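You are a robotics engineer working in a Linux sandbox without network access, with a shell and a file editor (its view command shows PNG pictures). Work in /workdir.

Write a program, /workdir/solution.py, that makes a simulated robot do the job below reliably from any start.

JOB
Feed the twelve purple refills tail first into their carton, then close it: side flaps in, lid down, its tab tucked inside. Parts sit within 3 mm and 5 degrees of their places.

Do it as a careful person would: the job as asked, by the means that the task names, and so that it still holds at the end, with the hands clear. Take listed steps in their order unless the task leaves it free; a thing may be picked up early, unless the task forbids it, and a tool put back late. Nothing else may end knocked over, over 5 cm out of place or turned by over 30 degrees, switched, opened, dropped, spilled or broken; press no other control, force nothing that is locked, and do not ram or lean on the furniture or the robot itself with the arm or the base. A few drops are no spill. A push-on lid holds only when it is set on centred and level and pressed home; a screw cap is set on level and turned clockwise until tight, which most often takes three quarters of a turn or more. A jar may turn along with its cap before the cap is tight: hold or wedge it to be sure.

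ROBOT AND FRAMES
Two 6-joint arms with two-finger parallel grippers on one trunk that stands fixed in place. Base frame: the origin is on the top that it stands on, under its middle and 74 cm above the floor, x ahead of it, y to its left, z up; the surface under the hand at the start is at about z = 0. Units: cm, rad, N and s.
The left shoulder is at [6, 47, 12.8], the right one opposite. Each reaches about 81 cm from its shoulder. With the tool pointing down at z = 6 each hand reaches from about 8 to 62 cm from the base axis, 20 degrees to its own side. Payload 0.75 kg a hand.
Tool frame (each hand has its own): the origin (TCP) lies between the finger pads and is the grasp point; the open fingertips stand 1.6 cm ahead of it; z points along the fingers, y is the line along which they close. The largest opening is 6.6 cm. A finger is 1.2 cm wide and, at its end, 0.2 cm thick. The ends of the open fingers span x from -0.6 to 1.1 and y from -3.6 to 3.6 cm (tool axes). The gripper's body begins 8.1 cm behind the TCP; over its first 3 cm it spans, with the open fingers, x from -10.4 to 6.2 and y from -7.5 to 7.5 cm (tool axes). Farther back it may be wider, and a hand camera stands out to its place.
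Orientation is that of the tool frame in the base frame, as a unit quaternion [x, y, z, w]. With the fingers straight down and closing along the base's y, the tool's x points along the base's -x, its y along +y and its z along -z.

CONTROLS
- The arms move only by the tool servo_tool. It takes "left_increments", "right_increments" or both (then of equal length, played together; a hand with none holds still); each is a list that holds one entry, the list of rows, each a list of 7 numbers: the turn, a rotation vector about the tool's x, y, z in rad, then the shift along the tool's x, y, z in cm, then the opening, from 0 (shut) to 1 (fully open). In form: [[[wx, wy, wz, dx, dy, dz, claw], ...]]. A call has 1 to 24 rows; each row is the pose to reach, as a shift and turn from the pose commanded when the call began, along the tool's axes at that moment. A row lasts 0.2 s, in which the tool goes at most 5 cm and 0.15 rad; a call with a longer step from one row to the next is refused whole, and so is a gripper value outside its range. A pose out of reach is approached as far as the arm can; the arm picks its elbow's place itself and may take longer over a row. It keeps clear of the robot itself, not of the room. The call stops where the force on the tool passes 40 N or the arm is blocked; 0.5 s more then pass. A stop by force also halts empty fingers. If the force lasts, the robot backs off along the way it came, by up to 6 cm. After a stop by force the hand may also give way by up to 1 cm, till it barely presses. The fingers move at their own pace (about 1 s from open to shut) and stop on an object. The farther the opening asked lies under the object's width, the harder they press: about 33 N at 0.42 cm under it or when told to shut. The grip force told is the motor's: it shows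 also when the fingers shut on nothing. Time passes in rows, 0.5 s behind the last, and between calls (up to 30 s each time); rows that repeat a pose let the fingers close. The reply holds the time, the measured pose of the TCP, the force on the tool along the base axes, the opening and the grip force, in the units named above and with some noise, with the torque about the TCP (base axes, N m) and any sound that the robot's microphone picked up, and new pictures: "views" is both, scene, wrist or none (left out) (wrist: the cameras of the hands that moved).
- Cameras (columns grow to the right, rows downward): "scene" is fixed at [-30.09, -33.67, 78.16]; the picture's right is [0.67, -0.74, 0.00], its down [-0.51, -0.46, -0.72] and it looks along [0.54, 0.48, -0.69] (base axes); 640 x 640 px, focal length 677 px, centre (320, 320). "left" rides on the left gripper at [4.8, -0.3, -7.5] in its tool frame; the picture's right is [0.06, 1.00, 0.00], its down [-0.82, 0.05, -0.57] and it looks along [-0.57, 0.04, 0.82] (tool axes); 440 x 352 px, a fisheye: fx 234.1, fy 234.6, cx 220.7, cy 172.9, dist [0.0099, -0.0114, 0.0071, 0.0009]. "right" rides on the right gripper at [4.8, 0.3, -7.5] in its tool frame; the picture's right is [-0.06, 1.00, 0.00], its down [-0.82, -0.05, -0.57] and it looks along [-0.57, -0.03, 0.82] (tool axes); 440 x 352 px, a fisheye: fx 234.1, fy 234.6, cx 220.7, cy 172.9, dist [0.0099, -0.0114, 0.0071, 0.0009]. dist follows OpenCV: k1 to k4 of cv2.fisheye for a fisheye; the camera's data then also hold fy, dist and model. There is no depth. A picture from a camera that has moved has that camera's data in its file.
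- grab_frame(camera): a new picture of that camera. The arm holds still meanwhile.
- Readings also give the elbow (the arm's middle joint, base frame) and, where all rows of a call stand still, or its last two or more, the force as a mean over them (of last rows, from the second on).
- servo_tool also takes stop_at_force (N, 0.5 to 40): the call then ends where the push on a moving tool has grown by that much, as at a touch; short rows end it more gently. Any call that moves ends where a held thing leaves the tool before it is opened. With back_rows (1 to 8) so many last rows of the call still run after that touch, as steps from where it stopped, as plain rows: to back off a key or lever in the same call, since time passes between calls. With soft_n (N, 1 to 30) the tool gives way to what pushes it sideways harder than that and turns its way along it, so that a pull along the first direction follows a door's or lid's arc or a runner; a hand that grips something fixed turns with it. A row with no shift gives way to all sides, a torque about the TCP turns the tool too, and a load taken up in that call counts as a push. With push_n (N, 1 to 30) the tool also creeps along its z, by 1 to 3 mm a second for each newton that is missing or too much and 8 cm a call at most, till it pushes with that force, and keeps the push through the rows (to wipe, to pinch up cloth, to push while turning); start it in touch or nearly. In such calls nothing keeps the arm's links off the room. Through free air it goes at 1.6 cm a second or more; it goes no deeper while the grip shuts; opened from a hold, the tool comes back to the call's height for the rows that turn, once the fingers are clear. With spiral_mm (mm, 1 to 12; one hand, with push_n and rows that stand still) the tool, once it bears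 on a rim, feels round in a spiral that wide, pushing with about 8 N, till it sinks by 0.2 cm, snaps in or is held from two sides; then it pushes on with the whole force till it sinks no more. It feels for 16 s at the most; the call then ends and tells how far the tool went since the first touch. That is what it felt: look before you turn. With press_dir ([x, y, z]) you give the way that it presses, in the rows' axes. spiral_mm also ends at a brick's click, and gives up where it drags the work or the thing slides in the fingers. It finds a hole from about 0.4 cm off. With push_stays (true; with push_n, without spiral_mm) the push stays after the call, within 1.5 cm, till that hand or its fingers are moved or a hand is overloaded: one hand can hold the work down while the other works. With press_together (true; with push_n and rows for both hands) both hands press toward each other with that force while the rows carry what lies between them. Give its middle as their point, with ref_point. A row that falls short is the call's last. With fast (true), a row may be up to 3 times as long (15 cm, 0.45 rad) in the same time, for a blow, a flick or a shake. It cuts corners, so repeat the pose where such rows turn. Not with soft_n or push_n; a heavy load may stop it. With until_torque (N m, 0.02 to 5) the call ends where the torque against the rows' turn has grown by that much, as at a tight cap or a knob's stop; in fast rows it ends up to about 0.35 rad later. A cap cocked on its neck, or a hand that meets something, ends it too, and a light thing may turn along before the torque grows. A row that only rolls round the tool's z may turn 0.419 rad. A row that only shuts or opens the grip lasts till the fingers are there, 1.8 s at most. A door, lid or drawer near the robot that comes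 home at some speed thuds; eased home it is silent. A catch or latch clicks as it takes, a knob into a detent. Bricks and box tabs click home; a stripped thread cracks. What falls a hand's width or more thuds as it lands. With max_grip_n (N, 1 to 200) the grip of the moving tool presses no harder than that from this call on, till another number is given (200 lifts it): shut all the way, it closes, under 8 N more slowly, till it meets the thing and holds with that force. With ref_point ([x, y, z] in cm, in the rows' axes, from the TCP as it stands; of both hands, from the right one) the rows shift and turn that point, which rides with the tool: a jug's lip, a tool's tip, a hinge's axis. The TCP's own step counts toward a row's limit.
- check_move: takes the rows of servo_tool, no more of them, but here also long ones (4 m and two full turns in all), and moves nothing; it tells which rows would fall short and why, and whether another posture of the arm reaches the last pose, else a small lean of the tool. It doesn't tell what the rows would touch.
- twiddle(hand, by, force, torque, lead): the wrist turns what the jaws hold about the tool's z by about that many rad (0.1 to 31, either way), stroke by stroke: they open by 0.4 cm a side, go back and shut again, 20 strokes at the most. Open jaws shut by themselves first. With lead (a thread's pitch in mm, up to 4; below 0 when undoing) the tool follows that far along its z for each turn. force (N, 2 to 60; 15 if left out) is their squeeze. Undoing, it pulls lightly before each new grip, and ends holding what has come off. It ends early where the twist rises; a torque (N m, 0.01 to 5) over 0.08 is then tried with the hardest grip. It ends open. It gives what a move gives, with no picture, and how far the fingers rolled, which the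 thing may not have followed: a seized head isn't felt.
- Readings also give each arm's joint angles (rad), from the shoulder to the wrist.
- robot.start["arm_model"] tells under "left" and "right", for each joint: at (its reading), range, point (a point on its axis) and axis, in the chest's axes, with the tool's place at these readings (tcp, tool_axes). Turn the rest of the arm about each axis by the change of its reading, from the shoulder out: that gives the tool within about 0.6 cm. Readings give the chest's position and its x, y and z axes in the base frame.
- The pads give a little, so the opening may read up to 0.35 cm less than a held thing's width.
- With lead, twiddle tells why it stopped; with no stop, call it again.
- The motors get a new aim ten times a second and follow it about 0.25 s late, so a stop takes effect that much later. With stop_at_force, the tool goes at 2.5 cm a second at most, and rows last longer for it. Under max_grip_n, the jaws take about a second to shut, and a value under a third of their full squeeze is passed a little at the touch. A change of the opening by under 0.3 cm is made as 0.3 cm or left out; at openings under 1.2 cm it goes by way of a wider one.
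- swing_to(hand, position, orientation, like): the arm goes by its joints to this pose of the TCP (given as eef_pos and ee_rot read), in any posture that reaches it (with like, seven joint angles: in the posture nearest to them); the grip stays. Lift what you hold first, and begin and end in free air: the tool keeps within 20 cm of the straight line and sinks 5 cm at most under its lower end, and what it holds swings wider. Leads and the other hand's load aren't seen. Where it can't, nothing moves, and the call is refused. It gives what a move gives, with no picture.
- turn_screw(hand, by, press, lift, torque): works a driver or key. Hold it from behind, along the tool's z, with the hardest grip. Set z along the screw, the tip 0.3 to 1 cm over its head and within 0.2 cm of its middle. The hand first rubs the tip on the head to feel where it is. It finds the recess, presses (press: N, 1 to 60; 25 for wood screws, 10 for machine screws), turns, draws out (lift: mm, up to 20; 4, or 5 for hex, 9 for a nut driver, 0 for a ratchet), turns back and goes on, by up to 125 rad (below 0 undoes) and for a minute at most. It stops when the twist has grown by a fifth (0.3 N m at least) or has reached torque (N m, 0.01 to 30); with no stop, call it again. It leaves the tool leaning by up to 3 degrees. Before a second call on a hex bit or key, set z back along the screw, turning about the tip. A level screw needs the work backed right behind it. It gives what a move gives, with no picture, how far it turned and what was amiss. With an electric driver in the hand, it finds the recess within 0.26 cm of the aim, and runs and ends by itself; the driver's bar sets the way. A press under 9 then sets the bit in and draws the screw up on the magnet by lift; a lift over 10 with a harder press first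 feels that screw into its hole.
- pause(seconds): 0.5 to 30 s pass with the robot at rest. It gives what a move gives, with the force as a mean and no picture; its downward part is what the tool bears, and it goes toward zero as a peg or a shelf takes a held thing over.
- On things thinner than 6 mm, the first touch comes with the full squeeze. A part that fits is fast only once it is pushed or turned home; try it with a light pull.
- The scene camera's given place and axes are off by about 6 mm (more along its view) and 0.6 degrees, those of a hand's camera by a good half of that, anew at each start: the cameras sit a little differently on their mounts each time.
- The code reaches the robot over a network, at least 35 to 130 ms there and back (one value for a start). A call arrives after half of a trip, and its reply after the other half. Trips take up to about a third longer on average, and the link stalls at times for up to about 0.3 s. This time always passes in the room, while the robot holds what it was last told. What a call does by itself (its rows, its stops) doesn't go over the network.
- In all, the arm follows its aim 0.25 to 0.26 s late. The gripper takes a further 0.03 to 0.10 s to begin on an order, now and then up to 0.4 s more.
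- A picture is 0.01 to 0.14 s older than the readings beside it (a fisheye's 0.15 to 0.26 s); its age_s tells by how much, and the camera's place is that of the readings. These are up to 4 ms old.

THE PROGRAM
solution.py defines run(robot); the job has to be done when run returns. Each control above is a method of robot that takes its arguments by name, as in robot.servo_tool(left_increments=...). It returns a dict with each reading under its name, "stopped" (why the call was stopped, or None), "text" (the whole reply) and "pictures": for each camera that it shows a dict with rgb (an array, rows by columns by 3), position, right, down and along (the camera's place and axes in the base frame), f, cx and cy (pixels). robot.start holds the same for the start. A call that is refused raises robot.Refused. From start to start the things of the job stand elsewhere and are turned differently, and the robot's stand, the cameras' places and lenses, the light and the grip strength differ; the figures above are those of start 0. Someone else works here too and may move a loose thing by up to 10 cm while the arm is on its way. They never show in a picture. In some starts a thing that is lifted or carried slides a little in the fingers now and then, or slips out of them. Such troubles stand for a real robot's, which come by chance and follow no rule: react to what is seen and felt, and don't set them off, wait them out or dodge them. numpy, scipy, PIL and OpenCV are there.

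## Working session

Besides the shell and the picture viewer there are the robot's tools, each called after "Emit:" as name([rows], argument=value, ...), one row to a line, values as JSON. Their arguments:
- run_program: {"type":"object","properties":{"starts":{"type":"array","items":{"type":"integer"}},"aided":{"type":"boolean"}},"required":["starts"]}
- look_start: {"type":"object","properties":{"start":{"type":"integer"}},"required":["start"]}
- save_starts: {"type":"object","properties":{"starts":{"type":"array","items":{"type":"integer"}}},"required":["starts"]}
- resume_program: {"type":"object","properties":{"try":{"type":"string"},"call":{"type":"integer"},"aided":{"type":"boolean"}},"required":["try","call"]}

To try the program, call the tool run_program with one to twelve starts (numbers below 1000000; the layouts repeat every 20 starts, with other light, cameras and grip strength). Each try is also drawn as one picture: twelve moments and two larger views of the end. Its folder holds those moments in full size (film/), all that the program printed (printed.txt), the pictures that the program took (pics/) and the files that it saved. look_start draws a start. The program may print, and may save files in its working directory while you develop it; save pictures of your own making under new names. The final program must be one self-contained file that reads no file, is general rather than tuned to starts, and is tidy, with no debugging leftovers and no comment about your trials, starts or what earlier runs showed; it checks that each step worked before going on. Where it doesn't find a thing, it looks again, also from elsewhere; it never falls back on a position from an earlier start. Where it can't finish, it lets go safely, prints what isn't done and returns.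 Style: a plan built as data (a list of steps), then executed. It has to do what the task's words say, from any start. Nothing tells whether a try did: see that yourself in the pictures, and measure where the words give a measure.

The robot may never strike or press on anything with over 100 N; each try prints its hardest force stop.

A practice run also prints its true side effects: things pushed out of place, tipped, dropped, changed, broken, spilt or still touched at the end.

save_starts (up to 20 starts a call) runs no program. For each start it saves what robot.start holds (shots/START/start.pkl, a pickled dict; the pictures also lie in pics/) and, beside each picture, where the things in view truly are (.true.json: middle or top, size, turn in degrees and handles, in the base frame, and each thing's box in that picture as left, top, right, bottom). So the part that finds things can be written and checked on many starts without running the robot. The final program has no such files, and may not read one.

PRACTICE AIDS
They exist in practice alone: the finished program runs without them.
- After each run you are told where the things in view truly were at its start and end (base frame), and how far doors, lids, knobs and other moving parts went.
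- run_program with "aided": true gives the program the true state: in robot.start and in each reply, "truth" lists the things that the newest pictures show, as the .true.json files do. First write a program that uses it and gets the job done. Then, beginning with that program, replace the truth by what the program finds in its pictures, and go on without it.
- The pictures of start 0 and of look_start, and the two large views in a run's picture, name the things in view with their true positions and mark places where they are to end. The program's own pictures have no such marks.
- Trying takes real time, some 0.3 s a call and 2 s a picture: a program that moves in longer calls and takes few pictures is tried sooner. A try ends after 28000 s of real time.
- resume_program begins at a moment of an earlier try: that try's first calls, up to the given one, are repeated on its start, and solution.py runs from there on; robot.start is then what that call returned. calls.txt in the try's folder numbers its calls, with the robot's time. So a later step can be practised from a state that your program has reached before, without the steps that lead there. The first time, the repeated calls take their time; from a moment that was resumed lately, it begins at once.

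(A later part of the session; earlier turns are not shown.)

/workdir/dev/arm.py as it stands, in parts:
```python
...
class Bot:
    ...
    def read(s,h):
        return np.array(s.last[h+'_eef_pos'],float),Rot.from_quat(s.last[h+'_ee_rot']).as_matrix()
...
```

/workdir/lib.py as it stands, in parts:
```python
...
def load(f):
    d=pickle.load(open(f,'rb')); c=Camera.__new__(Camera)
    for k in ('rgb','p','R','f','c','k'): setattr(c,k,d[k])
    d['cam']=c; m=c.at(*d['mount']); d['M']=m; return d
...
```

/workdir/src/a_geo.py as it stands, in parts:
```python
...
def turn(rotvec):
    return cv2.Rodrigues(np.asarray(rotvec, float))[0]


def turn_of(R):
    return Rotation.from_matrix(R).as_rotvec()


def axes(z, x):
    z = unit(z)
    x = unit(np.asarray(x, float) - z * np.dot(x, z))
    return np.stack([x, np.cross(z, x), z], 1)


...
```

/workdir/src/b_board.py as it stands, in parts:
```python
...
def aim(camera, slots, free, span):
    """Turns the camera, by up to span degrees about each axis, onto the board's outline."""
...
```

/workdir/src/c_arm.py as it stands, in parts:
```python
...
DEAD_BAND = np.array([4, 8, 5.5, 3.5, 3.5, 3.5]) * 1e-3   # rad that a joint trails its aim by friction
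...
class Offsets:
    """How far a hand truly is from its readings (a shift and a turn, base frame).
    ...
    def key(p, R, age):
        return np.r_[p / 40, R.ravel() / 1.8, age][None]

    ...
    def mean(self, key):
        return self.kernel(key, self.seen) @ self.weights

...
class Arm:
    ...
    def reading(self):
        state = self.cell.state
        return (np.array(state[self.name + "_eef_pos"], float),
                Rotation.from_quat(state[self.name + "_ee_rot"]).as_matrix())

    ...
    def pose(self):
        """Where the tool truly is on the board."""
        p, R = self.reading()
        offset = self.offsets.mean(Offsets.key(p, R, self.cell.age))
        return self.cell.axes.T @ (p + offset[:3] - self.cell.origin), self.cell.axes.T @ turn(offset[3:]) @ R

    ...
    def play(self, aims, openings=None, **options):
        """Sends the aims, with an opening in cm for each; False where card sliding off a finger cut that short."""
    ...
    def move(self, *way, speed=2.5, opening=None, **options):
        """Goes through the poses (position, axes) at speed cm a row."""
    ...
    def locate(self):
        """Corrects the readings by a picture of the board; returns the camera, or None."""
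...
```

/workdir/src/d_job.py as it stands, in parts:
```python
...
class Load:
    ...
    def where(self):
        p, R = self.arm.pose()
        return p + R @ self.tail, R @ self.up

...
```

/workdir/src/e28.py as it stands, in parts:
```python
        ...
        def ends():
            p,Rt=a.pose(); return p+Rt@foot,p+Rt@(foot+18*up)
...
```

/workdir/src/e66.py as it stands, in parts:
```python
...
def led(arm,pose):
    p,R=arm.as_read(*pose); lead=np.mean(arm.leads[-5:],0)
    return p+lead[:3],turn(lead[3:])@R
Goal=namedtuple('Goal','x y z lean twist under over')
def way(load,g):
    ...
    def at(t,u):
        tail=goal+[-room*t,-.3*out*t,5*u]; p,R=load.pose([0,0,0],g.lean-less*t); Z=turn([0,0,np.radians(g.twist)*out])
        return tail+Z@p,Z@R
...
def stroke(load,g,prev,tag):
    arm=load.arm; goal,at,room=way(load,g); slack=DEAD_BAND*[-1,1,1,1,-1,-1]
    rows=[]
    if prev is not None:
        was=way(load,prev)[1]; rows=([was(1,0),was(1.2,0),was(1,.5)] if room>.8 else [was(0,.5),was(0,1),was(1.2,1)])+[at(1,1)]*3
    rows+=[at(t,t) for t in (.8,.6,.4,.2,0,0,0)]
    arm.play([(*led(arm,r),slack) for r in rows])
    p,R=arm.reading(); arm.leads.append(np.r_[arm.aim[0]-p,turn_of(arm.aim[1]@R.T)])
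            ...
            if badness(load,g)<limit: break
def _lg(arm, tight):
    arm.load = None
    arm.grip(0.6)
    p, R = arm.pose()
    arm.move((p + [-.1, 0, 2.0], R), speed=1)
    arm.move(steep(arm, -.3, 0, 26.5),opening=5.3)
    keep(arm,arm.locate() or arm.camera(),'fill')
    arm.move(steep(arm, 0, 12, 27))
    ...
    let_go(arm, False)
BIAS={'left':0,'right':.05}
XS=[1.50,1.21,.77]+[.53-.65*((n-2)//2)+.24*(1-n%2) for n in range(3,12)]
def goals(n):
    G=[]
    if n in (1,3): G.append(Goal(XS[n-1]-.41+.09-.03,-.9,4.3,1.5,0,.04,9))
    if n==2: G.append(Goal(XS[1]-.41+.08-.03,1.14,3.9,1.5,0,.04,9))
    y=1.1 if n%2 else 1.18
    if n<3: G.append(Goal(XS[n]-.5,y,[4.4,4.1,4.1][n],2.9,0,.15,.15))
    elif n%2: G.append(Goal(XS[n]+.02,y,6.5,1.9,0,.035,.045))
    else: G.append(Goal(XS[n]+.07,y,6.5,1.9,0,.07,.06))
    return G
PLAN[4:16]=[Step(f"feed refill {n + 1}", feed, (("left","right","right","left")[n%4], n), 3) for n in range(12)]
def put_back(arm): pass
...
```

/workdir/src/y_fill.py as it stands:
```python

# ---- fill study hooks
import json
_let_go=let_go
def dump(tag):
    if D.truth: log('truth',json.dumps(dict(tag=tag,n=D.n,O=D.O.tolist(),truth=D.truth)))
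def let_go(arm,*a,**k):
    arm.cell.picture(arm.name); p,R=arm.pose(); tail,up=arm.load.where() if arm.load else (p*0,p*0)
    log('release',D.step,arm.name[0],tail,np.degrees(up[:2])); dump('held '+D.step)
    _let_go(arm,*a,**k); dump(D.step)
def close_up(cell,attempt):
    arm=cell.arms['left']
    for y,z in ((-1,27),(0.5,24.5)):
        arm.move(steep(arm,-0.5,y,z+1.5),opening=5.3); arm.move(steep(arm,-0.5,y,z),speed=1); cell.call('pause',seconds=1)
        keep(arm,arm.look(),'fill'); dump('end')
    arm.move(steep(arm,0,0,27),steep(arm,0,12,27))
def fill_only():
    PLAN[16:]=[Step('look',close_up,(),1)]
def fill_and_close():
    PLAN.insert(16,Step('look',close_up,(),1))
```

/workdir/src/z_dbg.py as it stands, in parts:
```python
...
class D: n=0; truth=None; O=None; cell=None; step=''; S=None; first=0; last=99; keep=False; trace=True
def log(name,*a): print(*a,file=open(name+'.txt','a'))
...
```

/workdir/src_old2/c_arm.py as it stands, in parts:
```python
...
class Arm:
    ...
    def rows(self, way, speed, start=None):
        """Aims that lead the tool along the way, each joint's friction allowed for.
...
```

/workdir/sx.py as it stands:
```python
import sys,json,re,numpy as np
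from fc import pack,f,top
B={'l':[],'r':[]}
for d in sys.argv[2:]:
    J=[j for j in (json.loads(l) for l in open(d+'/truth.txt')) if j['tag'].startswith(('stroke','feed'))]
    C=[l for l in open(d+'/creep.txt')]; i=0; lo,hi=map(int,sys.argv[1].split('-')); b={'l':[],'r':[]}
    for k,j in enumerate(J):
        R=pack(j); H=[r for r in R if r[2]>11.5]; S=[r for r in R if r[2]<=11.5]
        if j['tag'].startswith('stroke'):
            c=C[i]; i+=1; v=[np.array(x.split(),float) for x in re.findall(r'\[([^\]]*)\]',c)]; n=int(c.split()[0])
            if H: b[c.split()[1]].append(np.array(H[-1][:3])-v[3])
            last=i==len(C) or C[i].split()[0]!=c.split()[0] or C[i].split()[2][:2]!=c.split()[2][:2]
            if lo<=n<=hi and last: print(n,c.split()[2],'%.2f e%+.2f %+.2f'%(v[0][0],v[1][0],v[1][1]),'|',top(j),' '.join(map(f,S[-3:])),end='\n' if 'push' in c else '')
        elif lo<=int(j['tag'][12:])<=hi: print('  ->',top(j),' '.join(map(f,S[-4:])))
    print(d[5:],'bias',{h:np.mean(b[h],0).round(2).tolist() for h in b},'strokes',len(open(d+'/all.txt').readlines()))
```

Emit:
run_program(starts=[1021,1384], aided=true)

```text
start 1021: the program ran to its end; ended at 248 s after 182 calls; force stops 0; side effects: dozen refill is still touched; picture: runs/089_start1021/film.png
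truly, at the start (base frame, cm): purple ink refill middle [14.8, 14.0, 10.3], turned 180.0 degrees; purple ink refill middle [22.8, 14.0, 10.3], turned 180.0 degrees; purple ink refill middle [14.8, 18.5, 10.3], turned 180.0 degrees; purple ink refill middle [22.8, 18.5, 10.3], turned 180.0 degrees; purple ink refill middle [14.8, 23.0, 10.3], turned 180.0 degrees; purple ink refill middle [22.8, 23.0, 10.3], turned 180.0 degrees; purple ink refill middle [14.8, -13.0, 10.3], turned 180.0 degrees; purple ink refill middle [22.8, -13.0, 10.3], turned 180.0 degrees; purple ink refill middle [14.8, -17.5, 10.3], turned 180.0 degrees; purple ink refill middle [22.8, -17.5, 10.3], turned 180.0 degrees; purple ink refill middle [14.8, -22.0, 10.3], turned 180.0 degrees; purple ink refill middle [22.8, -22.0, 10.3], turned 180.0 degrees; purple ink carton tuck tab middle [23.4, 0.5, 24.1], turned to 12.0 degrees (shut 100.0, open 0.0); purple ink carton lid middle [22.0, 0.5, 21.7], turned to 122.0 degrees (shut 0.0, open 150.0); purple ink carton left flap middle [19.0, 3.6, 21.1], turned to 112.0 degrees (shut 0.0, open 140.0); purple ink carton right flap middle [19.0, -2.7, 21.0], turned to 118.0 degrees (shut 0.0, open 140.0)
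truly, at the end (base frame, cm): purple ink refill middle [14.8, 14.0, 10.3], turned -179.0 degrees; purple ink refill middle [22.8, 14.0, 10.3], turned -179.0 degrees; purple ink refill middle [14.8, 18.5, 10.3], turned -179.0 degrees; purple ink refill middle [22.8, 18.5, 10.3], turned -179.0 degrees; purple ink refill middle [20.7, -0.7, 10.5], turned 179.0 degrees; purple ink refill middle [19.6, 1.3, 31.8], turned 155.0 degrees; purple ink refill middle [14.8, -13.0, 10.3], turned -179.0 degrees; purple ink refill middle [22.8, -13.0, 10.3], turned -179.0 degrees; purple ink refill middle [14.8, -17.5, 10.3], turned -179.0 degrees; purple ink refill middle [22.8, -17.5, 10.3], turned -179.0 degrees; purple ink refill middle [20.5, 1.8, 10.5], turned -180.0 degrees; purple ink refill middle [20.0, 1.8, 10.5], turned -179.0 degrees; purple ink carton tuck tab middle [23.5, 0.6, 24.1], turned to 12.0 degrees (shut 100.0, open 0.0); purple ink carton lid middle [22.1, 0.6, 21.6], turned to 123.7 degrees (shut 0.0, open 150.0); purple ink carton left flap middle [18.9, 3.6, 21.1], turned to 112.0 degrees (shut 0.0, open 140.0); purple ink carton right flap middle [18.9, -2.6, 21.0], turned to 118.0 degrees (shut 0.0, open 140.0)
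truly, parts that move: purple ink carton tuck tab turns from 100 (shut) to 0 (open) degrees: 12 at the start, 12 to 12 on the way, 12 at the end; purple ink carton lid turns from 0 (shut) to 150 (open) degrees: 122 at the start, 121.9 to 124.2 on the way, 123.7 at the end; purple ink carton left flap turns from 0 (shut) to 140 (open) degrees: 112 at the start, 112 to 112 on the way, 112 at the end; purple ink carton right flap turns from 0 (shut) to 140 (open) degrees: 118 at the start, 118 to 118 on the way, 118 at the end
feed refill 4: row 4 steps farther than a row can; nothing moved
feed refill 4: row 4 steps farther than a row can; nothing moved
feed refill 4: row 4 steps farther than a row can; nothing moved
Not done: feed refill 4; feed refill 5; feed refill 6; feed refill 7; feed refill 8; feed refill 9; feed refill 10; feed refill 11; feed refill 12; look
lef 112 lid 123.7 rig 118 tuc 12 [2.  0.1]

start 1384: the program ran to its end; ended at 265 s after 191 calls; force stops 0; side effects: dozen refill is still touched; picture: runs/089_start1384/film.png
truly, at the start (base frame, cm): purple ink refill middle [14.8, 14.0, 10.3], turned -180.0 degrees; purple ink refill middle [22.8, 14.0, 10.3], turned -180.0 degrees; purple ink refill middle [14.8, 18.5, 10.3], turned -180.0 degrees; purple ink refill middle [22.8, 18.5, 10.3], turned -180.0 degrees; purple ink refill middle [14.8, 23.0, 10.3], turned -180.0 degrees; purple ink refill middle [22.8, 23.0, 10.3], turned -180.0 degrees; purple ink refill middle [14.8, -13.0, 10.3], turned -180.0 degrees; purple ink refill middle [22.8, -13.0, 10.3], turned -180.0 degrees; purple ink refill middle [14.8, -17.5, 10.3], turned -180.0 degrees; purple ink refill middle [22.8, -17.5, 10.3], turned -180.0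 degrees; purple ink refill middle [14.8, -22.0, 10.3], turned -180.0 degrees; purple ink refill middle [22.8, -22.0, 10.3], turned -180.0 degrees; purple ink carton tuck tab middle [23.4, 0.5, 24.1], turned to 12.0 degrees (shut 100.0, open 0.0); purple ink carton lid middle [22.0, 0.5, 21.7], turned to 122.0 degrees (shut 0.0, open 150.0); purple ink carton right flap middle [19.0, -2.7, 21.0], turned to 118.0 degrees (shut 0.0, open 140.0); purple ink carton left flap middle [18.9, 3.6, 21.1], turned to 112.0 degrees (shut 0.0, open 140.0)
truly, at the end (base frame, cm): purple ink refill middle [14.8, 14.0, 10.3], turned -179.0 degrees; purple ink refill middle [22.8, 14.0, 10.3], turned -179.0 degrees; purple ink refill middle [14.8, 18.5, 10.3], turned -179.0 degrees; purple ink refill middle [22.8, 18.5, 10.3], turned -179.0 degrees; purple ink refill middle [20.7, -0.6, 10.5], turned 176.0 degrees; purple ink refill middle [19.7, 1.3, 31.6], turned 144.0 degrees; purple ink refill middle [14.8, -13.0, 10.3], turned -179.0 degrees; purple ink refill middle [22.8, -13.0, 10.3], turned -179.0 degrees; purple ink refill middle [14.8, -17.5, 10.3], turned -179.0 degrees; purple ink refill middle [22.8, -17.5, 10.3], turned -179.0 degrees; purple ink refill middle [20.4, 1.7, 10.5], turned -180.0 degrees; purple ink refill middle [20.0, 1.7, 10.5], turned -179.0 degrees; purple ink carton tuck tab middle [23.4, 0.5, 24.1], turned to 12.0 degrees (shut 100.0, open 0.0); purple ink carton lid middle [22.0, 0.5, 21.7], turned to 122.3 degrees (shut 0.0, open 150.0); purple ink carton left flap middle [18.9, 3.6, 21.1], turned to 112.0 degrees (shut 0.0, open 140.0); purple ink carton right flap middle [18.9, -2.7, 21.0], turned to 123.7 degrees (shut 0.0, open 140.0)
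truly, parts that move: purple ink carton tuck tab turns from 100 (shut) to 0 (open) degrees: 12 at the start, 12 to 12 on the way, 12 at the end; purple ink carton lid turns from 0 (shut) to 150 (open) degrees: 122 at the start, 121.9 to 122.7 on the way, 122.3 at the end; purple ink carton right flap turns from 0 (shut) to 140 (open) degrees: 118 at the start, 118 to 123.7 on the way, 123.7 at the end; purple ink carton left flap turns from 0 (shut) to 140 (open) degrees: 112 at the start, 112 to 112 on the way, 112 at the end
feed refill 4: row 4 steps farther than a row can; nothing moved
feed refill 4: row 4 steps farther than a row can; nothing moved
feed refill 4: row 4 steps farther than a row can; nothing moved
Not done: feed refill 4; feed refill 5; feed refill 6; feed refill 7; feed refill 8; feed refill 9; feed refill 10; feed refill 11; feed refill 12; look
lef 112 lid 122.3 rig 123.7 tuc 12 [2. 0.]
```

```bash
cd /workdir && python3 fc.py err runs/089*; python3 sx.py 1-12 runs/089*
```

```text
runs/089_start1021 no end
runs/089_start1384 no end
1 go0 1.00 e-0.04 -0.02 | t+0-1    -> t-0-1  1.6L3/4+0
2 push1 1.20 e+0.00 +0.05 | t-0-1  1.8L3/3+0
2 go0 0.76 e-0.13 -0.00 | t-0+1  1.8L2/3+0  -> t-0+1  1.8L2/3+0 1.3R3/5-2
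3 push0 0.90 e+0.13 -0.01 | t-0+1  1.9L2/1+0 1.7R3/2+0
3 go0 0.32 e-0.12 +0.03 | t-0+1  1.9L2/1+0 1.7R3/2+0  -> t-0+1  1.9L2/1+0 1.7R3/2+0 1.0R3/5+0
4 push0 0.42 e+0.02 +0.05 | t-0+1  1.9L2/1-1 1.7R3/2+0 1.2R3/2+1
089_start1021 bias {'l': [0.04, -0.06, 0.07], 'r': [-0.09, 0.16, -0.04]} strokes 9
1 go1 1.00 e-0.03 -0.04 | t+0-1    -> t+0-1  1.7L2/3+0
2 push0 1.20 e+0.05 +0.05 | t+0-1  1.8L2/2+0
2 go2 0.76 e+0.07 -0.05 | t-0+1  1.8L0/2+0  -> t-0+1  1.8L0/2+0 1.4R2/3-1
3 push0 0.90 e+0.08 +0.00 | t-0+1  1.9L0/2-1 1.6R2/2+0
3 go0 0.32 e+0.08 +0.03 | t-0+1  1.9L0/2-2 1.6R2/2+0  -> t-0+1  1.9L0/2-2 1.6R2/2+0 1.0R2/3+0
4 push0 0.42 e+0.11 -0.04 | t-0+0  1.9L1/1-4 1.6R2/2+0 1.2R2/2+1
089_start1384 bias {'l': [0.02, -0.05, -0.29], 'r': [-0.1, 0.08, -0.17]} strokes 11
```

```bash
cd /workdir && python3 - <<'E'
s=open('src/e66.py').read()
s=s.replace("+[at(1,1)]*3\n","\n        rows+=[((rows[-1][0]+at(1,1)[0])/2,at(1,1)[1])]+[at(1,1)]*3\n")
s=s.replace("y=1.1 if n%2 else 1.18","y=1.02 if n%2 else 1.12")
s=s.replace("BIAS={'left':0,'right':.05}","BIAS={'left':-.02,'right':.07}")
open('src/e66.py','w').write(s)
E
grep -n "rows" src/e66.py; ./mk.sh a_geo.py b_board.py c_arm.py d_job.py z_dbg.py y_fill.py e66.py
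```

```text
36:    rows=[]
38:        was=way(load,prev)[1]; rows=([was(1,0),was(1.2,0),was(1,.5)] if room>.8 else [was(0,.5),was(0,1),was(1.2,1)])
39:        rows+=[((rows[-1][0]+at(1,1)[0])/2,at(1,1)[1])]+[at(1,1)]*3
40:    rows+=[at(t,t) for t in (.8,.6,.4,.2,0,0,0)]
41:    arm.play([(*led(arm,r),slack) for r in rows])
```

Emit:
run_program(starts=[1021,1384], aided=true)

```text
start 1021: the program ran to its end; ended at 535 s after 386 calls; force stops 0; side effects: none; picture: runs/090_start1021/film.png
truly, at the start (base frame, cm): purple ink refill middle [14.8, 14.0, 10.3], turned 180.0 degrees; purple ink refill middle [22.8, 14.0, 10.3], turned 180.0 degrees; purple ink refill middle [14.8, 18.5, 10.3], turned 180.0 degrees; purple ink refill middle [22.8, 18.5, 10.3], turned 180.0 degrees; purple ink refill middle [14.8, 23.0, 10.3], turned 180.0 degrees; purple ink refill middle [22.8, 23.0, 10.3], turned 180.0 degrees; purple ink refill middle [14.8, -13.0, 10.3], turned 180.0 degrees; purple ink refill middle [22.8, -13.0, 10.3], turned 180.0 degrees; purple ink refill middle [14.8, -17.5, 10.3], turned 180.0 degrees; purple ink refill middle [22.8, -17.5, 10.3], turned 180.0 degrees; purple ink refill middle [14.8, -22.0, 10.3], turned 180.0 degrees; purple ink refill middle [22.8, -22.0, 10.3], turned 180.0 degrees; purple ink carton tuck tab middle [23.4, 0.5, 24.1], turned to 12.0 degrees (shut 100.0, open 0.0); purple ink carton lid middle [22.0, 0.5, 21.7], turned to 122.0 degrees (shut 0.0, open 150.0); purple ink carton left flap middle [19.0, 3.6, 21.1], turned to 112.0 degrees (shut 0.0, open 140.0); purple ink carton right flap middle [19.0, -2.7, 21.0], turned to 118.0 degrees (shut 0.0, open 140.0)
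truly, at the end (base frame, cm): purple ink refill middle [17.8, -0.8, 10.5], turned 179.0 degrees; purple ink refill middle [17.2, -0.7, 10.5], turned -180.0 degrees; purple ink refill middle [19.2, -0.8, 10.5], turned 178.0 degrees; purple ink refill middle [18.6, -0.5, 10.5], turned -173.0 degrees; purple ink refill middle [20.6, -0.8, 10.5], turned 177.0 degrees; purple ink refill middle [19.9, -0.7, 10.5], turned -173.0 degrees; purple ink refill middle [18.1, 1.6, 10.5], turned 169.0 degrees; purple ink refill middle [17.5, 1.7, 10.5], turned 180.0 degrees; purple ink refill middle [19.3, 1.7, 10.5], turned 175.0 degrees; purple ink refill middle [18.8, 1.7, 10.5], turned -180.0 degrees; purple ink refill middle [20.4, 1.7, 10.5], turned -180.0 degrees; purple ink refill middle [19.9, 1.6, 10.5], turned -173.0 degrees; purple ink carton left flap middle [18.9, 3.6, 21.0], turned to 117.5 degrees (shut 0.0, open 140.0); purple ink carton tuck tab middle [23.3, 0.5, 24.2], turned to 12.0 degrees (shut 100.0, open 0.0); purple ink carton lid middle [22.0, 0.5, 21.7], turned to 121.1 degrees (shut 0.0, open 150.0); purple ink carton right flap middle [18.9, -2.7, 21.0], turned to 118.1 degrees (shut 0.0, open 140.0)
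truly, parts that move: purple ink carton tuck tab turns from 100 (shut) to 0 (open) degrees: 12 at the start, 12 to 12 on the way, 12 at the end; purple ink carton lid turns from 0 (shut) to 150 (open) degrees: 122 at the start, 121.1 to 122.8 on the way, 121.1 at the end; purple ink carton left flap turns from 0 (shut) to 140 (open) degrees: 112 at the start, 112 to 117.5 on the way, 117.5 at the end; purple ink carton right flap turns from 0 (shut) to 140 (open) degrees: 118 at the start, 118 to 118.1 on the way, 118.1 at the end
Done: twelve refills are in the carton, and it is closed.
lef 117.5 lid 121.1 rig 118.1 tuc 12 [2. 0.]

start 1384: the program ran to its end; ended at 569 s after 403 calls; force stops 0; side effects: none; picture: runs/090_start1384/film.png
truly, at the start (base frame, cm): purple ink refill middle [14.8, 14.0, 10.3], turned -180.0 degrees; purple ink refill middle [22.8, 14.0, 10.3], turned -180.0 degrees; purple ink refill middle [14.8, 18.5, 10.3], turned -180.0 degrees; purple ink refill middle [22.8, 18.5, 10.3], turned -180.0 degrees; purple ink refill middle [14.8, 23.0, 10.3], turned -180.0 degrees; purple ink refill middle [22.8, 23.0, 10.3], turned -180.0 degrees; purple ink refill middle [14.8, -13.0, 10.3], turned -180.0 degrees; purple ink refill middle [22.8, -13.0, 10.3], turned -180.0 degrees; purple ink refill middle [14.8, -17.5, 10.3], turned -180.0 degrees; purple ink refill middle [22.8, -17.5, 10.3], turned -180.0 degrees; purple ink refill middle [14.8, -22.0, 10.3], turned -180.0 degrees; purple ink refill middle [22.8, -22.0, 10.3], turned -180.0 degrees; purple ink carton tuck tab middle [23.4, 0.5, 24.1], turned to 12.0 degrees (shut 100.0, open 0.0); purple ink carton lid middle [22.0, 0.5, 21.7], turned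 to 122.0 degrees (shut 0.0, open 150.0); purple ink carton right flap middle [19.0, -2.7, 21.0], turned to 118.0 degrees (shut 0.0, open 140.0); purple ink carton left flap middle [18.9, 3.6, 21.1], turned to 112.0 degrees (shut 0.0, open 140.0)
truly, at the end (base frame, cm): purple ink refill middle [18.0, -0.7, 10.5], turned 176.0 degrees; purple ink refill middle [17.3, -0.5, 10.5], turned -172.0 degrees; purple ink refill middle [19.4, -0.7, 10.5], turned 175.0 degrees; purple ink refill middle [18.7, -0.6, 10.5], turned -171.0 degrees; purple ink refill middle [20.6, -0.6, 10.5], turned 174.0 degrees; purple ink refill middle [19.9, -0.7, 10.5], turned 179.0 degrees; purple ink refill middle [18.0, 1.6, 10.5], turned 172.0 degrees; purple ink refill middle [17.5, 1.8, 10.5], turned 179.0 degrees; purple ink refill middle [19.2, 1.7, 10.5], turned 177.0 degrees; purple ink refill middle [18.7, 1.8, 10.5], turned -180.0 degrees; purple ink refill middle [20.5, 1.8, 10.5], turned -176.0 degrees; purple ink refill middle [19.9, 1.7, 10.5], turned -166.0 degrees; purple ink carton left flap middle [18.9, 3.8, 20.9], turned to 125.5 degrees (shut 0.0, open 140.0); purple ink carton tuck tab middle [23.6, 0.6, 24.0], turned to 12.0 degrees (shut 100.0, open 0.0); purple ink carton lid middle [22.1, 0.6, 21.6], turned to 125.8 degrees (shut 0.0, open 150.0); purple ink carton right flap middle [18.9, -2.6, 21.0], turned to 121.3 degrees (shut 0.0, open 140.0)
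truly, parts that move: purple ink carton tuck tab turns from 100 (shut) to 0 (open) degrees: 12 at the start, 12 to 12 on the way, 12 at the end; purple ink carton lid turns from 0 (shut) to 150 (open) degrees: 122 at the start, 121.9 to 127.7 on the way, 125.8 at the end; purple ink carton right flap turns from 0 (shut) to 140 (open) degrees: 118 at the start, 118 to 121.3 on the way, 121.3 at the end; purple ink carton left flap turns from 0 (shut) to 140 (open) degrees: 112 at the start, 112 to 125.5 on the way, 125.5 at the end
Done: twelve refills are in the carton, and it is closed.
lef 125.5 lid 125.8 rig 121.3 tuc 12 [2.  0.1]
```

```bash
cd /workdir && python3 fc.py err runs/090*; python3 sx.py 1-12 runs/090*
```

```text
090_start1021 t-0+0  dx +17  -3 +12 +12  +7 +17 +33 +13  -2 +28 +33  +3 | dy 0 1 2 1 0 1 1 3 0 2 1 1 | tw -3 0 7 7 -2 -5 0 7 -1 -11 0 0 | lean 222333333444 | worst 0.36 11.7
090_start1384 t-0+1  dx +17  +7 +12 +12 +27  +7 +23 +23 +18 +18 +33 +13 | dy 2 0 1 1 1 1 0 2 1 2 0 3 | tw -6 4 14 -1 -5 -3 0 9 -4 -8 -1 8 | lean 122223333334 | worst 0.35 14.1
1 go0 0.98 e-0.02 +0.03 | t+0+0    -> t+0+0  1.7L2/3+0
2 push0 1.22 e-0.01 +0.03 | t-0-1  1.8L3/3+0
2 go3 0.78 e-0.09 +0.04 | t-0+1  1.8L1/3+0  -> t-0+1  1.8L1/3+0 1.4R3/4-1
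3 push4 0.92 e-0.03 +0.03 | t-0+1  1.8L1/2-1 1.6R3/3+0
3 go0 0.34 e+0.02 -0.04 | t-0+1  1.8L1/2-1 1.6R3/3+0  -> t+0+1  1.8L1/2-1 1.6R3/3+0 1.0R2/4+0
4 push0 0.40 e+0.02 +0.07 | t+0+1  1.8L1/2-1 1.6R3/3+0 1.2R2/3+1
4 go0 0.53 e-0.00 -0.02 | t+0-1  1.9L3/2-1 1.6R1/3-1 1.2R0/3+1  -> t+0-1  1.9L3/2-1 1.6R1/3-1 1.2R0/3+1 0.9L1/3+7
5 go0 0.17 e-0.05 +0.01 | t+0-1  1.6R1/3-1 1.2R0/3+1 0.9L1/3+7  -> t+0-1  1.6R1/3-1 1.2R0/3+1 0.9L1/3+7 0.5L2/3+6
6 go0 -0.03 e-0.01 +0.02 | t+0-1  1.2R0/3+1 1.0L1/3+5 0.5L2/3+4  -> t+0-1  1.2R0/3+1 1.0L1/3+6 0.5L2/3+5 0.3R1/3-9
7 go2 -0.39 e-0.06 -0.05 | t-0+0  1.1L2/3+5 0.5R1/3-9 0.4L2/3-4  -> t-0+0  1.1L2/3+5 0.5R1/3-9 0.4L2/3-4 0.0R2/3-5
8 go2 -0.77 e-0.03 -0.00 | t-0+0  0.5R1/3-9 0.4L2/3-4 0.0R2/3-5  -> t-0+0  0.5R1/3-9 0.4L2/3-4 0.0R2/3-5 -0.4L-1/4+6
9 go1 -1.13 e+0.03 -0.03 | t-0-1  0.4R1/3-7 -0.1R2/3+0 -0.3L0/3+7  -> t-0-1  0.4R1/3-7 -0.1R2/3+0 -0.3L0/3+7 -0.7L2/4+9
10 go0 -1.33 e-0.03 +0.02 | t-0+0  -0.1R3/3+0 -0.3L-1/3+7 -0.7L1/4+8  -> t-0+0  -0.1R3/3+0 -0.3L-1/3+7 -0.7L1/4+7 -1.0R2/4-10
11 go1 -1.69 e+0.01 +0.02 | t-0+0  -0.3L-1/3+7 -0.7L1/3+3 -1.0R2/3-9  -> t-0+0  -0.3L-1/3+7 -0.7L1/3+3 -1.0R2/3-9 -1.4R3/3-6
12 go5 -2.07 e-0.01 -0.06 | t-0+0  -0.7R1/4-11 -1.0L3/3-1 -1.3R2/4+0  -> t-0+0  -0.7R1/4-11 -1.0L3/3-1 -1.3R2/4+0 -1.6L2/4+0
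090_start1021 bias {'l': [0.01, -0.1, 0.02], 'r': [-0.07, 0.11, -0.02]} strokes 33
1 go1 0.98 e-0.04 +0.02 | t+0+0    -> t+0+0  1.7L1/3-1
2 push2 1.22 e+0.00 +0.09 | t+0-1  1.8L2/3+0
2 go2 0.78 e-0.08 -0.05 | t+0+1  1.8L0/3-1  -> t+0+1  1.8L0/3-1 1.4R2/4+0
3 push0 0.92 e+0.06 -0.02 | t+0+1  1.9L0/2-2 1.6R2/2+0
3 go1 0.34 e-0.02 -0.05 | t+0+1  1.9L0/2-3 1.6R2/2+0  -> t+0+1  1.9L0/2-3 1.6R2/2+0 1.0R1/4+0
4 push0 0.40 e+0.04 -0.08 | t-0+0  1.8L1/2-3 1.6R1/2+0 1.1R0/2+1
4 go1 0.53 e-0.00 -0.03 | t+0-1  1.9L2/2-3 1.6R1/2+0 1.2R-1/2+2  -> t+0-1  1.9L2/2-3 1.6R1/2+0 1.2R-1/2+2 0.9L2/3+8
5 go1 0.17 e+0.04 +0.00 | t+0-1  1.6R1/2+0 1.2R-1/2+2 1.0L2/2+7  -> t+0-1  1.6R1/2+0 1.2R-1/2+2 1.0L2/3+7 0.5L2/3+8
6 go7 -0.03 e-0.02 +0.06 | t+0-1  1.1R-1/2+7 1.0L3/2+6 0.5L2/2-1  -> t+0-1  1.1R-1/2+7 1.0L3/2+6 0.5L2/2-1 0.3R0/2-3
7 go2 -0.39 e+0.05 -0.03 | t-0+0  1.0L2/2+6 0.5L2/2-1 0.3R1/2-4  -> t-0+0  1.0L2/2+6 0.5L2/2-1 0.3R1/2-4 -0.3R2/3-7
8 go0 -0.77 e-0.02 -0.00 | t-0+0  0.5L2/2-1 0.3R1/2-4 -0.2R2/3-3  -> t-0+0  0.5L2/2-1 0.3R1/2-4 -0.2R2/3-3 -0.4L1/4+14
9 go1 -1.13 e+0.04 +0.02 | t-0+0  0.3R1/2-4 -0.2L2/2+11 -0.2R2/2+0  -> t-0+0  0.3R1/2-4 -0.2L2/2+11 -0.2R2/2+0 -0.8L2/2+2
10 go2 -1.33 e+0.01 -0.03 | t-0+0  -0.2L2/3+11 -0.2R2/2+1 -0.8L2/2+2  -> t-0+0  -0.2L2/3+11 -0.2R2/2+1 -0.8L2/2+2 -1.0R-1/4-14
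11 go1 -1.69 e+0.02 -0.00 | t-0+0  -0.2R3/3+0 -0.7L2/3+0 -0.9R0/3-11  -> t-0+0  -0.2R3/3+0 -0.7L2/3+0 -0.9R0/3-11 -1.4R2/3-9
12 go3 -2.07 e+0.03 +0.03 | t-0+1  -0.8L2/3-4 -0.8R1/4-8 -1.3R3/4-2  -> t-0+1  -0.8L2/3-4 -0.8R1/3-8 -1.3R3/3-1 -1.5L0/4+8
090_start1384 bias {'l': [-0.0, -0.06, -0.1], 'r': [-0.07, 0.08, -0.19]} strokes 39
```

```bash
cd /workdir && python3 - <<'E'
s=open('src/e66.py').read()
a=s.index('Goal=namedtuple'); b=s.index('def _lg(')
new='''Goal=namedtuple('Goal','x y z lean twist push go')
def way(load,g):
    arm=load.arm; out=-arm.side
    goal=np.array([g.x+BIAS[arm.name],g.y*out,g.z]); room=np.clip(g.x+1.92,-.1,.9); less=np.clip((.9-room)*1.5,0,1.3)
    def at(t,u,short=0):
        tail=goal+[-room*t-short*(1-t),-.3*out*t,4.5*u]; p,R=load.pose([0,0,0],g.lean-less*t); Z=turn([0,0,np.radians(g.twist)*out])
        return tail+Z@p,Z@R
    return goal,at,room
def error(load,g):
    goal,at,_=way(load,g); return load.where()[0]-goal,np.degrees(turn_of(load.arm.pose()[1]@at(0,0)[1].T))
def stroke(load,g,prev,short):
    arm=load.arm; goal,at,room=way(load,g); slack=DEAD_BAND*[-1,1,1,1,-1,-1]
    rows=[]
    if prev is not None:
        was=way(load,prev)[1]; rows=([was(1,0),was(1.2,0),was(1,.5)] if room>.8 else [was(0,.5,.1),was(0,1,.1),was(1.2,1)])
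        a,b=rows[-1][0],at(1,1)[0]; k=2+int(abs(a-b)[1]/.25)
        rows+=[(a+(b-a)*(i+1)/k,at(1,1)[1]) for i in range(k)]+[at(1,1)]*2
    rows+=[at(t,t,short) for t in (.8,.6,.4,.2,0,0,0)]
    arm.play([(*led(arm,r),slack) for r in rows])
    p,R=arm.reading(); arm.leads.append(np.r_[arm.aim[0]-p,turn_of(arm.aim[1]@R.T)])
def lower(load,n):
    arm=load.arm; out=-arm.side; mouth=load.where()[0][0]; G=goals(n); prev=None
    first=not hasattr(arm,'leads'); trial=Goal(-.6,.5,5.5,2.,0,0,0); g=trial if first else G[0]
    arm.move(load.pose([mouth,.6*out*np.sign(g.y),17],.5),way(load,g)[1](1,1),speed=1)
    if first:
        p,R=arm.reading(); arm.leads=[np.r_[arm.aim[0]-p,turn_of(arm.aim[1]@R.T)]]
        for i in range(4): stroke(load,trial,prev,0); arm.leads=arm.leads[i==0:]; prev=trial
        arm.locate()
    for g in G:
        reached=-9; ends=[]
        for i in range(20):
            short=0 if not g.push else .11 if reached>-.03 else .09-.004*i+.06*(i==0)
            stroke(load,g,prev,short); prev=g
            for look in (0,1):
                ends[i:]=[arm.reading()]; e,off=error(load,g)
                reached=max(true_tail(load,r)[0] for r in ends)-way(load,g)[0][0]
                bad=max(abs(e[1])/(.05 if g.y>1.05 else .07),abs(e[2])/.3,abs(off).max()/.35,(-e[0]/.13 if g.push else abs(e[0])/.1 if n<11 else abs(e[0])/.04)) if g.go else 0
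                good=bad<1+.06*i and (reached>-.03 or not g.push)
                if look or not (good or i==0): break
                arm.locate(); dump('stroke %s'%D.step[12:]); tail,up=load.where(); e,off=error(load,g)
                log('creep',D.step[12:],arm.name[0],('go' if g.go else 'push')+str(i),way(load,g)[0],e+[0,0,0],off,tail+9*up,'max %.2f'%(max(true_tail(load,r)[0] for r in ends)-way(load,g)[0][0]))
            log('all',D.step[12:],arm.name[0],i,e+[short,0,0],off)
            if good: break
def true_tail(load,reading):
    arm=load.arm; cell=arm.cell; p,R=reading; offset=arm.offsets.mean(Offsets.key(p,R,cell.age))
    return cell.axes.T@(p+offset[:3]-cell.origin+turn(offset[3:])@R@load.tail)
'''
s=s[:a]+new+s[b:]
a=s.index('XS=['); b=s.index('PLAN[4:16]')
s=s[:a]+'''XS=[1.50,1.22,.81]+[.56-.65*((n-2)//2)+.24*(1-n%2) for n in range(3,12)]
SHORT=[.5,.5,.5,.35,0,.35,0,.35,0,.2,0,0]
def goals(n):
    G=[]; y=1.02 if n%2 else 1.1; slope=.042
    if n in (1,3): G.append(Goal(XS[n-1]-.41+4*slope,-.6,5.5,1.5,0,True,False))
    if n and n%2==0: G.append(Goal(XS[n-1]-.41+2.2*slope,y,3.7,1.5,0,True,n>2))
    if SHORT[n] or n==11: G.append(Goal(XS[n]-SHORT[n],y,[4.4,4.1,4.1][n] if n<3 else 3.7,2.9 if n<3 else 1.5+2*SHORT[n],0,False,True))
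    return G
'''+s[b:]
open('src/e67.py','w').write(s)
E
sed -i "s/'%.2f e%+.2f %+.2f'%(v\[0\]\[0\],v\[1\]\[0\],v\[1\]\[1\])/'%.2f e%+.2f m%s y%+.2f'%(v[0][0],v[1][0],c.split()[-1],v[1][1])/" sx.py
./mk.sh a_geo.py b_board.py c_arm.py d_job.py z_dbg.py y_fill.py e67.py && python3 -c "
exec(open('solution.py').read()); print(np.round(XS,2)); print(goals(4),goals(11))"
```

```text
[ 1.5   1.22  0.81  0.56  0.15 -0.09 -0.5  -0.74 -1.15 -1.39 -1.8  -2.04]
[Goal(x=0.2424000000000001, y=1.1, z=3.7, lean=1.5, twist=0, push=True, go=True)] [Goal(x=-2.04, y=1.02, z=3.7, lean=1.5, twist=0, push=False, go=True)]
```

Emit:
run_program(starts=[1021,1384], aided=true)

```text
start 1021: the program ran to its end; ended at 627 s after 421 calls; force stops 0; side effects: none; picture: runs/091_start1021/film.png
truly, at the start (base frame, cm): purple ink refill middle [14.8, 14.0, 10.3], turned 180.0 degrees; purple ink refill middle [22.8, 14.0, 10.3], turned 180.0 degrees; purple ink refill middle [14.8, 18.5, 10.3], turned 180.0 degrees; purple ink refill middle [22.8, 18.5, 10.3], turned 180.0 degrees; purple ink refill middle [14.8, 23.0, 10.3], turned 180.0 degrees; purple ink refill middle [22.8, 23.0, 10.3], turned 180.0 degrees; purple ink refill middle [14.8, -13.0, 10.3], turned 180.0 degrees; purple ink refill middle [22.8, -13.0, 10.3], turned 180.0 degrees; purple ink refill middle [14.8, -17.5, 10.3], turned 180.0 degrees; purple ink refill middle [22.8, -17.5, 10.3], turned 180.0 degrees; purple ink refill middle [14.8, -22.0, 10.3], turned 180.0 degrees; purple ink refill middle [22.8, -22.0, 10.3], turned 180.0 degrees; purple ink carton tuck tab middle [23.4, 0.5, 24.1], turned to 12.0 degrees (shut 100.0, open 0.0); purple ink carton lid middle [22.0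, 0.5, 21.7], turned to 122.0 degrees (shut 0.0, open 150.0); purple ink carton left flap middle [19.0, 3.6, 21.1], turned to 112.0 degrees (shut 0.0, open 140.0); purple ink carton right flap middle [19.0, -2.7, 21.0], turned to 118.0 degrees (shut 0.0, open 140.0)
truly, at the end (base frame, cm): purple ink refill middle [17.9, -0.8, 10.5], turned 164.0 degrees; purple ink refill middle [16.9, -0.8, 10.5], turned -180.0 degrees; purple ink refill middle [19.2, -0.8, 10.5], turned 176.0 degrees; purple ink refill middle [18.6, -0.8, 10.5], turned -180.0 degrees; purple ink refill middle [20.7, -0.7, 10.5], turned 177.0 degrees; purple ink refill middle [19.9, -0.8, 10.5], turned -177.0 degrees; purple ink refill middle [18.2, 1.7, 10.5], turned 171.0 degrees; purple ink refill middle [17.6, 1.7, 10.5], turned -179.0 degrees; purple ink refill middle [19.4, 1.7, 10.5], turned 176.0 degrees; purple ink refill middle [18.8, 1.6, 10.5], turned -179.0 degrees; purple ink refill middle [20.5, 1.7, 10.5], turned -178.0 degrees; purple ink refill middle [20.0, 1.6, 10.5], turned -175.0 degrees; purple ink carton left flap middle [18.9, 3.5, 21.1], turned to 112.0 degrees (shut 0.0, open 140.0); purple ink carton tuck tab middle [23.3, 0.5, 24.2], turned to 12.0 degrees (shut 100.0, open 0.0); purple ink carton lid middle [22.0, 0.5, 21.7], turned to 121.4 degrees (shut 0.0, open 150.0); purple ink carton right flap middle [18.9, -2.7, 21.0], turned to 118.1 degrees (shut 0.0, open 140.0)
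truly, parts that move: purple ink carton tuck tab turns from 100 (shut) to 0 (open) degrees: 12 at the start, 12 to 12 on the way, 12 at the end; purple ink carton lid turns from 0 (shut) to 150 (open) degrees: 122 at the start, 121.4 to 122.9 on the way, 121.4 at the end; purple ink carton left flap turns from 0 (shut) to 140 (open) degrees: 112 at the start, 112 to 112 on the way, 112 at the end; purple ink carton right flap turns from 0 (shut) to 140 (open) degrees: 118 at the start, 118 to 118.1 on the way, 118.1 at the end
Done: twelve refills are in the carton, and it is closed.
lef 112 lid 121.4 rig 118.1 tuc 12 [2. 0.]

start 1384: the program ran to its end; ended at 649 s after 420 calls; force stops 0; side effects: none; picture: runs/091_start1384/film.png
truly, at the start (base frame, cm): purple ink refill middle [14.8, 14.0, 10.3], turned -180.0 degrees; purple ink refill middle [22.8, 14.0, 10.3], turned -180.0 degrees; purple ink refill middle [14.8, 18.5, 10.3], turned -180.0 degrees; purple ink refill middle [22.8, 18.5, 10.3], turned -180.0 degrees; purple ink refill middle [14.8, 23.0, 10.3], turned -180.0 degrees; purple ink refill middle [22.8, 23.0, 10.3], turned -180.0 degrees; purple ink refill middle [14.8, -13.0, 10.3], turned -180.0 degrees; purple ink refill middle [22.8, -13.0, 10.3], turned -180.0 degrees; purple ink refill middle [14.8, -17.5, 10.3], turned -180.0 degrees; purple ink refill middle [22.8, -17.5, 10.3], turned -180.0 degrees; purple ink refill middle [14.8, -22.0, 10.3], turned -180.0 degrees; purple ink refill middle [22.8, -22.0, 10.3], turned -180.0 degrees; purple ink carton tuck tab middle [23.4, 0.5, 24.1], turned to 12.0 degrees (shut 100.0, open 0.0); purple ink carton lid middle [22.0, 0.5, 21.7], turned to 122.0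 degrees (shut 0.0, open 150.0); purple ink carton right flap middle [19.0, -2.7, 21.0], turned to 118.0 degrees (shut 0.0, open 140.0); purple ink carton left flap middle [18.9, 3.6, 21.1], turned to 112.0 degrees (shut 0.0, open 140.0)
truly, at the end (base frame, cm): purple ink refill middle [18.0, -0.7, 10.5], turned 179.0 degrees; purple ink refill middle [17.2, -0.6, 10.5], turned 180.0 degrees; purple ink refill middle [19.3, -0.7, 10.5], turned 174.0 degrees; purple ink refill middle [18.6, -0.7, 10.5], turned -179.0 degrees; purple ink refill middle [20.7, -0.5, 10.5], turned 171.0 degrees; purple ink refill middle [19.9, -0.7, 10.5], turned 180.0 degrees; purple ink refill middle [18.1, 1.9, 10.5], turned 179.0 degrees; purple ink refill middle [17.6, 1.5, 10.5], turned -174.0 degrees; purple ink refill middle [19.3, 1.8, 10.5], turned 179.0 degrees; purple ink refill middle [18.7, 1.8, 10.5], turned -171.0 degrees; purple ink refill middle [20.5, 1.9, 10.5], turned -180.0 degrees; purple ink refill middle [20.0, 1.7, 10.5], turned -170.0 degrees; purple ink carton left flap middle [18.9, 3.7, 21.0], turned to 115.6 degrees (shut 0.0, open 140.0); purple ink carton tuck tab middle [23.3, 0.6, 24.2], turned to 12.0 degrees (shut 100.0, open 0.0); purple ink carton lid middle [22.0, 0.6, 21.7], turned to 121.8 degrees (shut 0.0, open 150.0); purple ink carton right flap middle [18.9, -2.6, 21.0], turned to 118.1 degrees (shut 0.0, open 140.0)
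truly, parts that move: purple ink carton tuck tab turns from 100 (shut) to 0 (open) degrees: 12 at the start, 12 to 12 on the way, 12 at the end; purple ink carton lid turns from 0 (shut) to 150 (open) degrees: 122 at the start, 121.8 to 123.5 on the way, 121.8 at the end; purple ink carton right flap turns from 0 (shut) to 140 (open) degrees: 118 at the start, 118 to 118.1 on the way, 118.1 at the end; purple ink carton left flap turns from 0 (shut) to 140 (open) degrees: 112 at the start, 112 to 115.6 on the way, 115.6 at the end
Done: twelve refills are in the carton, and it is closed.
lef 115.6 lid 121.8 rig 118.1 tuc 12 [2.  0.1]
```

```bash
cd /workdir && python3 fc.py err runs/091*; python3 sx.py 1-12 runs/091*
```

```text
091_start1021 t-0+0  dx +27  +7 +22 +12  +7 +27 +33 +13  +8 +38 +43 -27 | dy 1 1 2 0 0 1 2 0 0 1 1 0 | tw -3 2 5 3 -4 -4 1 0 -16 -9 1 0 | lean 011112222221 | worst 0.45 16.1
091_start1384 t-0+1  dx +27  +7 +22 +12 +17 +17 +23 +13 +18 +28 +43  +3 | dy 3 -1 1 1 1 0 0 1 1 -1 3 2 | tw -9 0 10 0 -6 -1 9 1 -1 -1 6 0 | lean 011112222233 | worst 0.54 10.0
1 go2 0.98 e-0.06 m-0.04 y-0.05 | t+0+0    -> t+0+0  1.6L2/4+0
2 push5 1.33 e+0.06 m0.06 y-0.02 | t+0+0  1.9L2/2+0
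2 go4 0.79 e-0.02 m-0.00 y+0.03 | t+0+1  1.8L1|0-12  -> t+0+1  2.0L1/1+0 1.4R2/4+0
3 push2 0.97 e+0.03 m0.03 y-0.04 | t+0+1  2.0L1/1+0 1.6R3/2+0
3 go0 0.38 e-0.08 m-0.08 y+0.02 | t+0+1  2.0L1/1+0 1.6R3/2+0  -> t+0+1  2.0L1/1+0 1.6R3/2+0 1.1R2/3+0
4 push7 0.55 e+0.00 m0.00 y-0.03 | t+0+1  2.0L1/1+0 1.6R3/2+0 1.2R2/2+1
4 go0 0.19 e+0.01 m0.01 y+0.02 | t+0+1  2.0L1/1+0 1.6R3/2+0 1.2R2/2+1  -> t+0+1  2.0L1/1+0 1.6R3/2+0 1.2R2/2+1 0.8L1/3+0
5 go3 0.22 e-0.02 m-0.02 y-0.02 | t+0+1  1.6R3/2+0 1.2R2/2+2 0.9L1/2+0  -> t+0+1  1.6R3/2+0 1.2R2/2+2 0.9L1/2+0 0.4L2/2+0
6 go1 -0.37 e-0.02 m-0.02 y+0.00 | t+0+1  1.2R2/2+2 0.9L1/2+0 0.4L2/2+0  -> t+0+1  1.2R2/2+2 0.9L1/2+0 0.4L2/2+0 0.1R2/3+0
7 go2 -0.34 e-0.01 m-0.01 y+0.04 | t+0+1  1.0L1/2+0 0.5L2/2-1 0.3R3/2-2  -> t+0+1  1.1L2/1+4 0.6R3/1-8 0.4L2/1-3 0.0R2/2-3
8 go0 -1.11 e-0.04 m-0.04 y-0.02 | t+0+1  0.6R3/1-8 0.4L2/1-3 0.0R2/2-3  -> t+0+1  0.6R3/1-8 0.4L2/1-3 0.1R2/2-3 -0.5L1/4+0
9 go8 -1.08 e+0.03 m0.03 y+0.05 | t-0+0  0.4L3/1-2 0.0R1/2-2 -0.3L2/2+0  -> t-0+0  0.4L3/1-2 0.0R1/2-2 -0.3L2/2+0 -0.8L2/3+1
10 go1 -1.52 e+0.10 m0.23 y-0.03 | t-0+0  0.0R1/2-2 -0.3L2/2+0 -0.8L2/2+0  -> t-0+0  0.0R1/2-2 -0.3L2/2+0 -0.8L2/2+0 -1.1R1/2+0
11 go6 -1.64 e+0.02 m0.02 y-0.04 | t-0+0  -0.3L3/2-1 -0.8L2/2-4 -0.9R2/2-4  -> t-0+0  -0.3L3/2-1 -0.8L2/2-4 -0.9R2/2-4 -1.3R1/2-1
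12 go1 -2.06 e-0.01 m0.05 y-0.04 | t-0+0  -0.6R2/2-9 -0.9L3/2-16 -1.2R2/2+2  -> t-0+0  -0.6R2/2-9 -0.9L3/2-16 -1.2R2/2+1 -1.9L3/1+0
091_start1021 bias {'l': [0.01, -0.08, 0.02], 'r': [-0.06, 0.11, -0.06]} strokes 57
1 go0 0.98 e+0.06 m0.06 y+0.04 | t+0+0    -> t-0+0  1.7L1/3+0
2 push1 1.33 e-0.01 m-0.01 y-0.11 | t-0+0  1.9L1/2+0
2 go0 0.79 e+0.01 m0.01 y+0.06 | t-0-1  1.9L2/2+0  -> t-0-1  1.9L2/2+0 1.4R2/4+0
3 push9 0.97 e+0.06 m0.06 y+0.03 | t-0-1  1.9L2/1-2 1.6R2/2+0
3 go1 0.38 e-0.02 m0.12 y-0.04 | t-0-1  1.9L2/1-1 1.6R2/2+0  -> t-0-1  1.9L2/1-1 1.6R2/2+0 1.0R0/4+0
4 push6 0.55 e-0.02 m-0.02 y+0.00 | t-0+1  1.8L0/1-2 1.6R4/2+0 1.1R2/2+1
4 go0 0.19 e+0.04 m0.04 y+0.01 | t-0+0  1.8L0/1-2 1.6R3/2-1 1.1R1/2+1  -> t-0+0  1.8L0/1-2 1.6R3/2-1 1.1R1/2+1 0.8L2/3+1
5 go4 0.22 e-0.10 m0.02 y+0.02 | t-0+0  1.6R3/1+0 1.1R1/1+5 0.9L2/2+1  -> t-0+0  1.6R3/1+0 1.1R1/1+5 0.9L2/2+1 0.1L2|0+1
6 go0 -0.37 e-0.03 m-0.03 y+0.01 | t-0+0  1.1R1/1+5 0.9L2/2+1 0.2L2/1+0  -> t-0+0  1.1R1/1+5 0.9L2/2+1 0.1L2|0+0 -0.3R2|0+0
7 go6 -0.34 e-0.02 m-0.02 y+0.03 | t-0+0  1.0L2/2+1 0.5L2/2-2 0.2R2/2+0  -> t-0+0  1.0L2/2+1 0.5L2/2-2 0.2R2/2+0 -0.5R1|0+0
8 go0 -1.11 e+0.05 m0.05 y-0.05 | t-0+0  0.5L2/2-2 0.2R2/2+0 -0.3R1/1+0  -> t-0+0  0.5L2/2-2 0.2R2/2+0 -0.3R1/1+0 -0.7L2/1+1
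9 go5 -1.08 e+0.05 m0.05 y-0.05 | t-0+0  0.4R2/2+1 -0.2R1/2+5 -0.3L2/2+5  -> t-0+0  0.3R2/2-2 -0.2R1/2+5 -0.3L2/2+5 -0.8L1/2+6
10 go5 -1.52 e+0.11 m0.19 y+0.07 | t-0+1  -0.2R2/2+5 -0.3L2/2+5 -0.8L0/2+3  -> t-0+1  -0.2R2/2+5 -0.3L2/2+5 -0.8L0/2+3 -1.1R3/2-1
11 go6 -1.64 e+0.03 m0.03 y-0.03 | t-0+1  -0.2R2/2+7 -0.8L1/2-5 -0.9R3/3-5  -> t-0+1  -0.2R2/2+7 -0.8L1/2-5 -0.9R3/3-5 -1.4R1/3-6
12 go5 -2.06 e-0.02 m0.10 y-0.06 | t-0+1  -0.7R4/2+0 -0.8L2/2-1 -1.2R0/3+6  -> t-0+1  -0.7R4/2-1 -0.8L2/2-1 -1.2R0/3+6 -1.6L1/3+0
091_start1384 bias {'l': [0.02, -0.02, -0.04], 'r': [-0.06, 0.03, -0.04]} strokes 63
```

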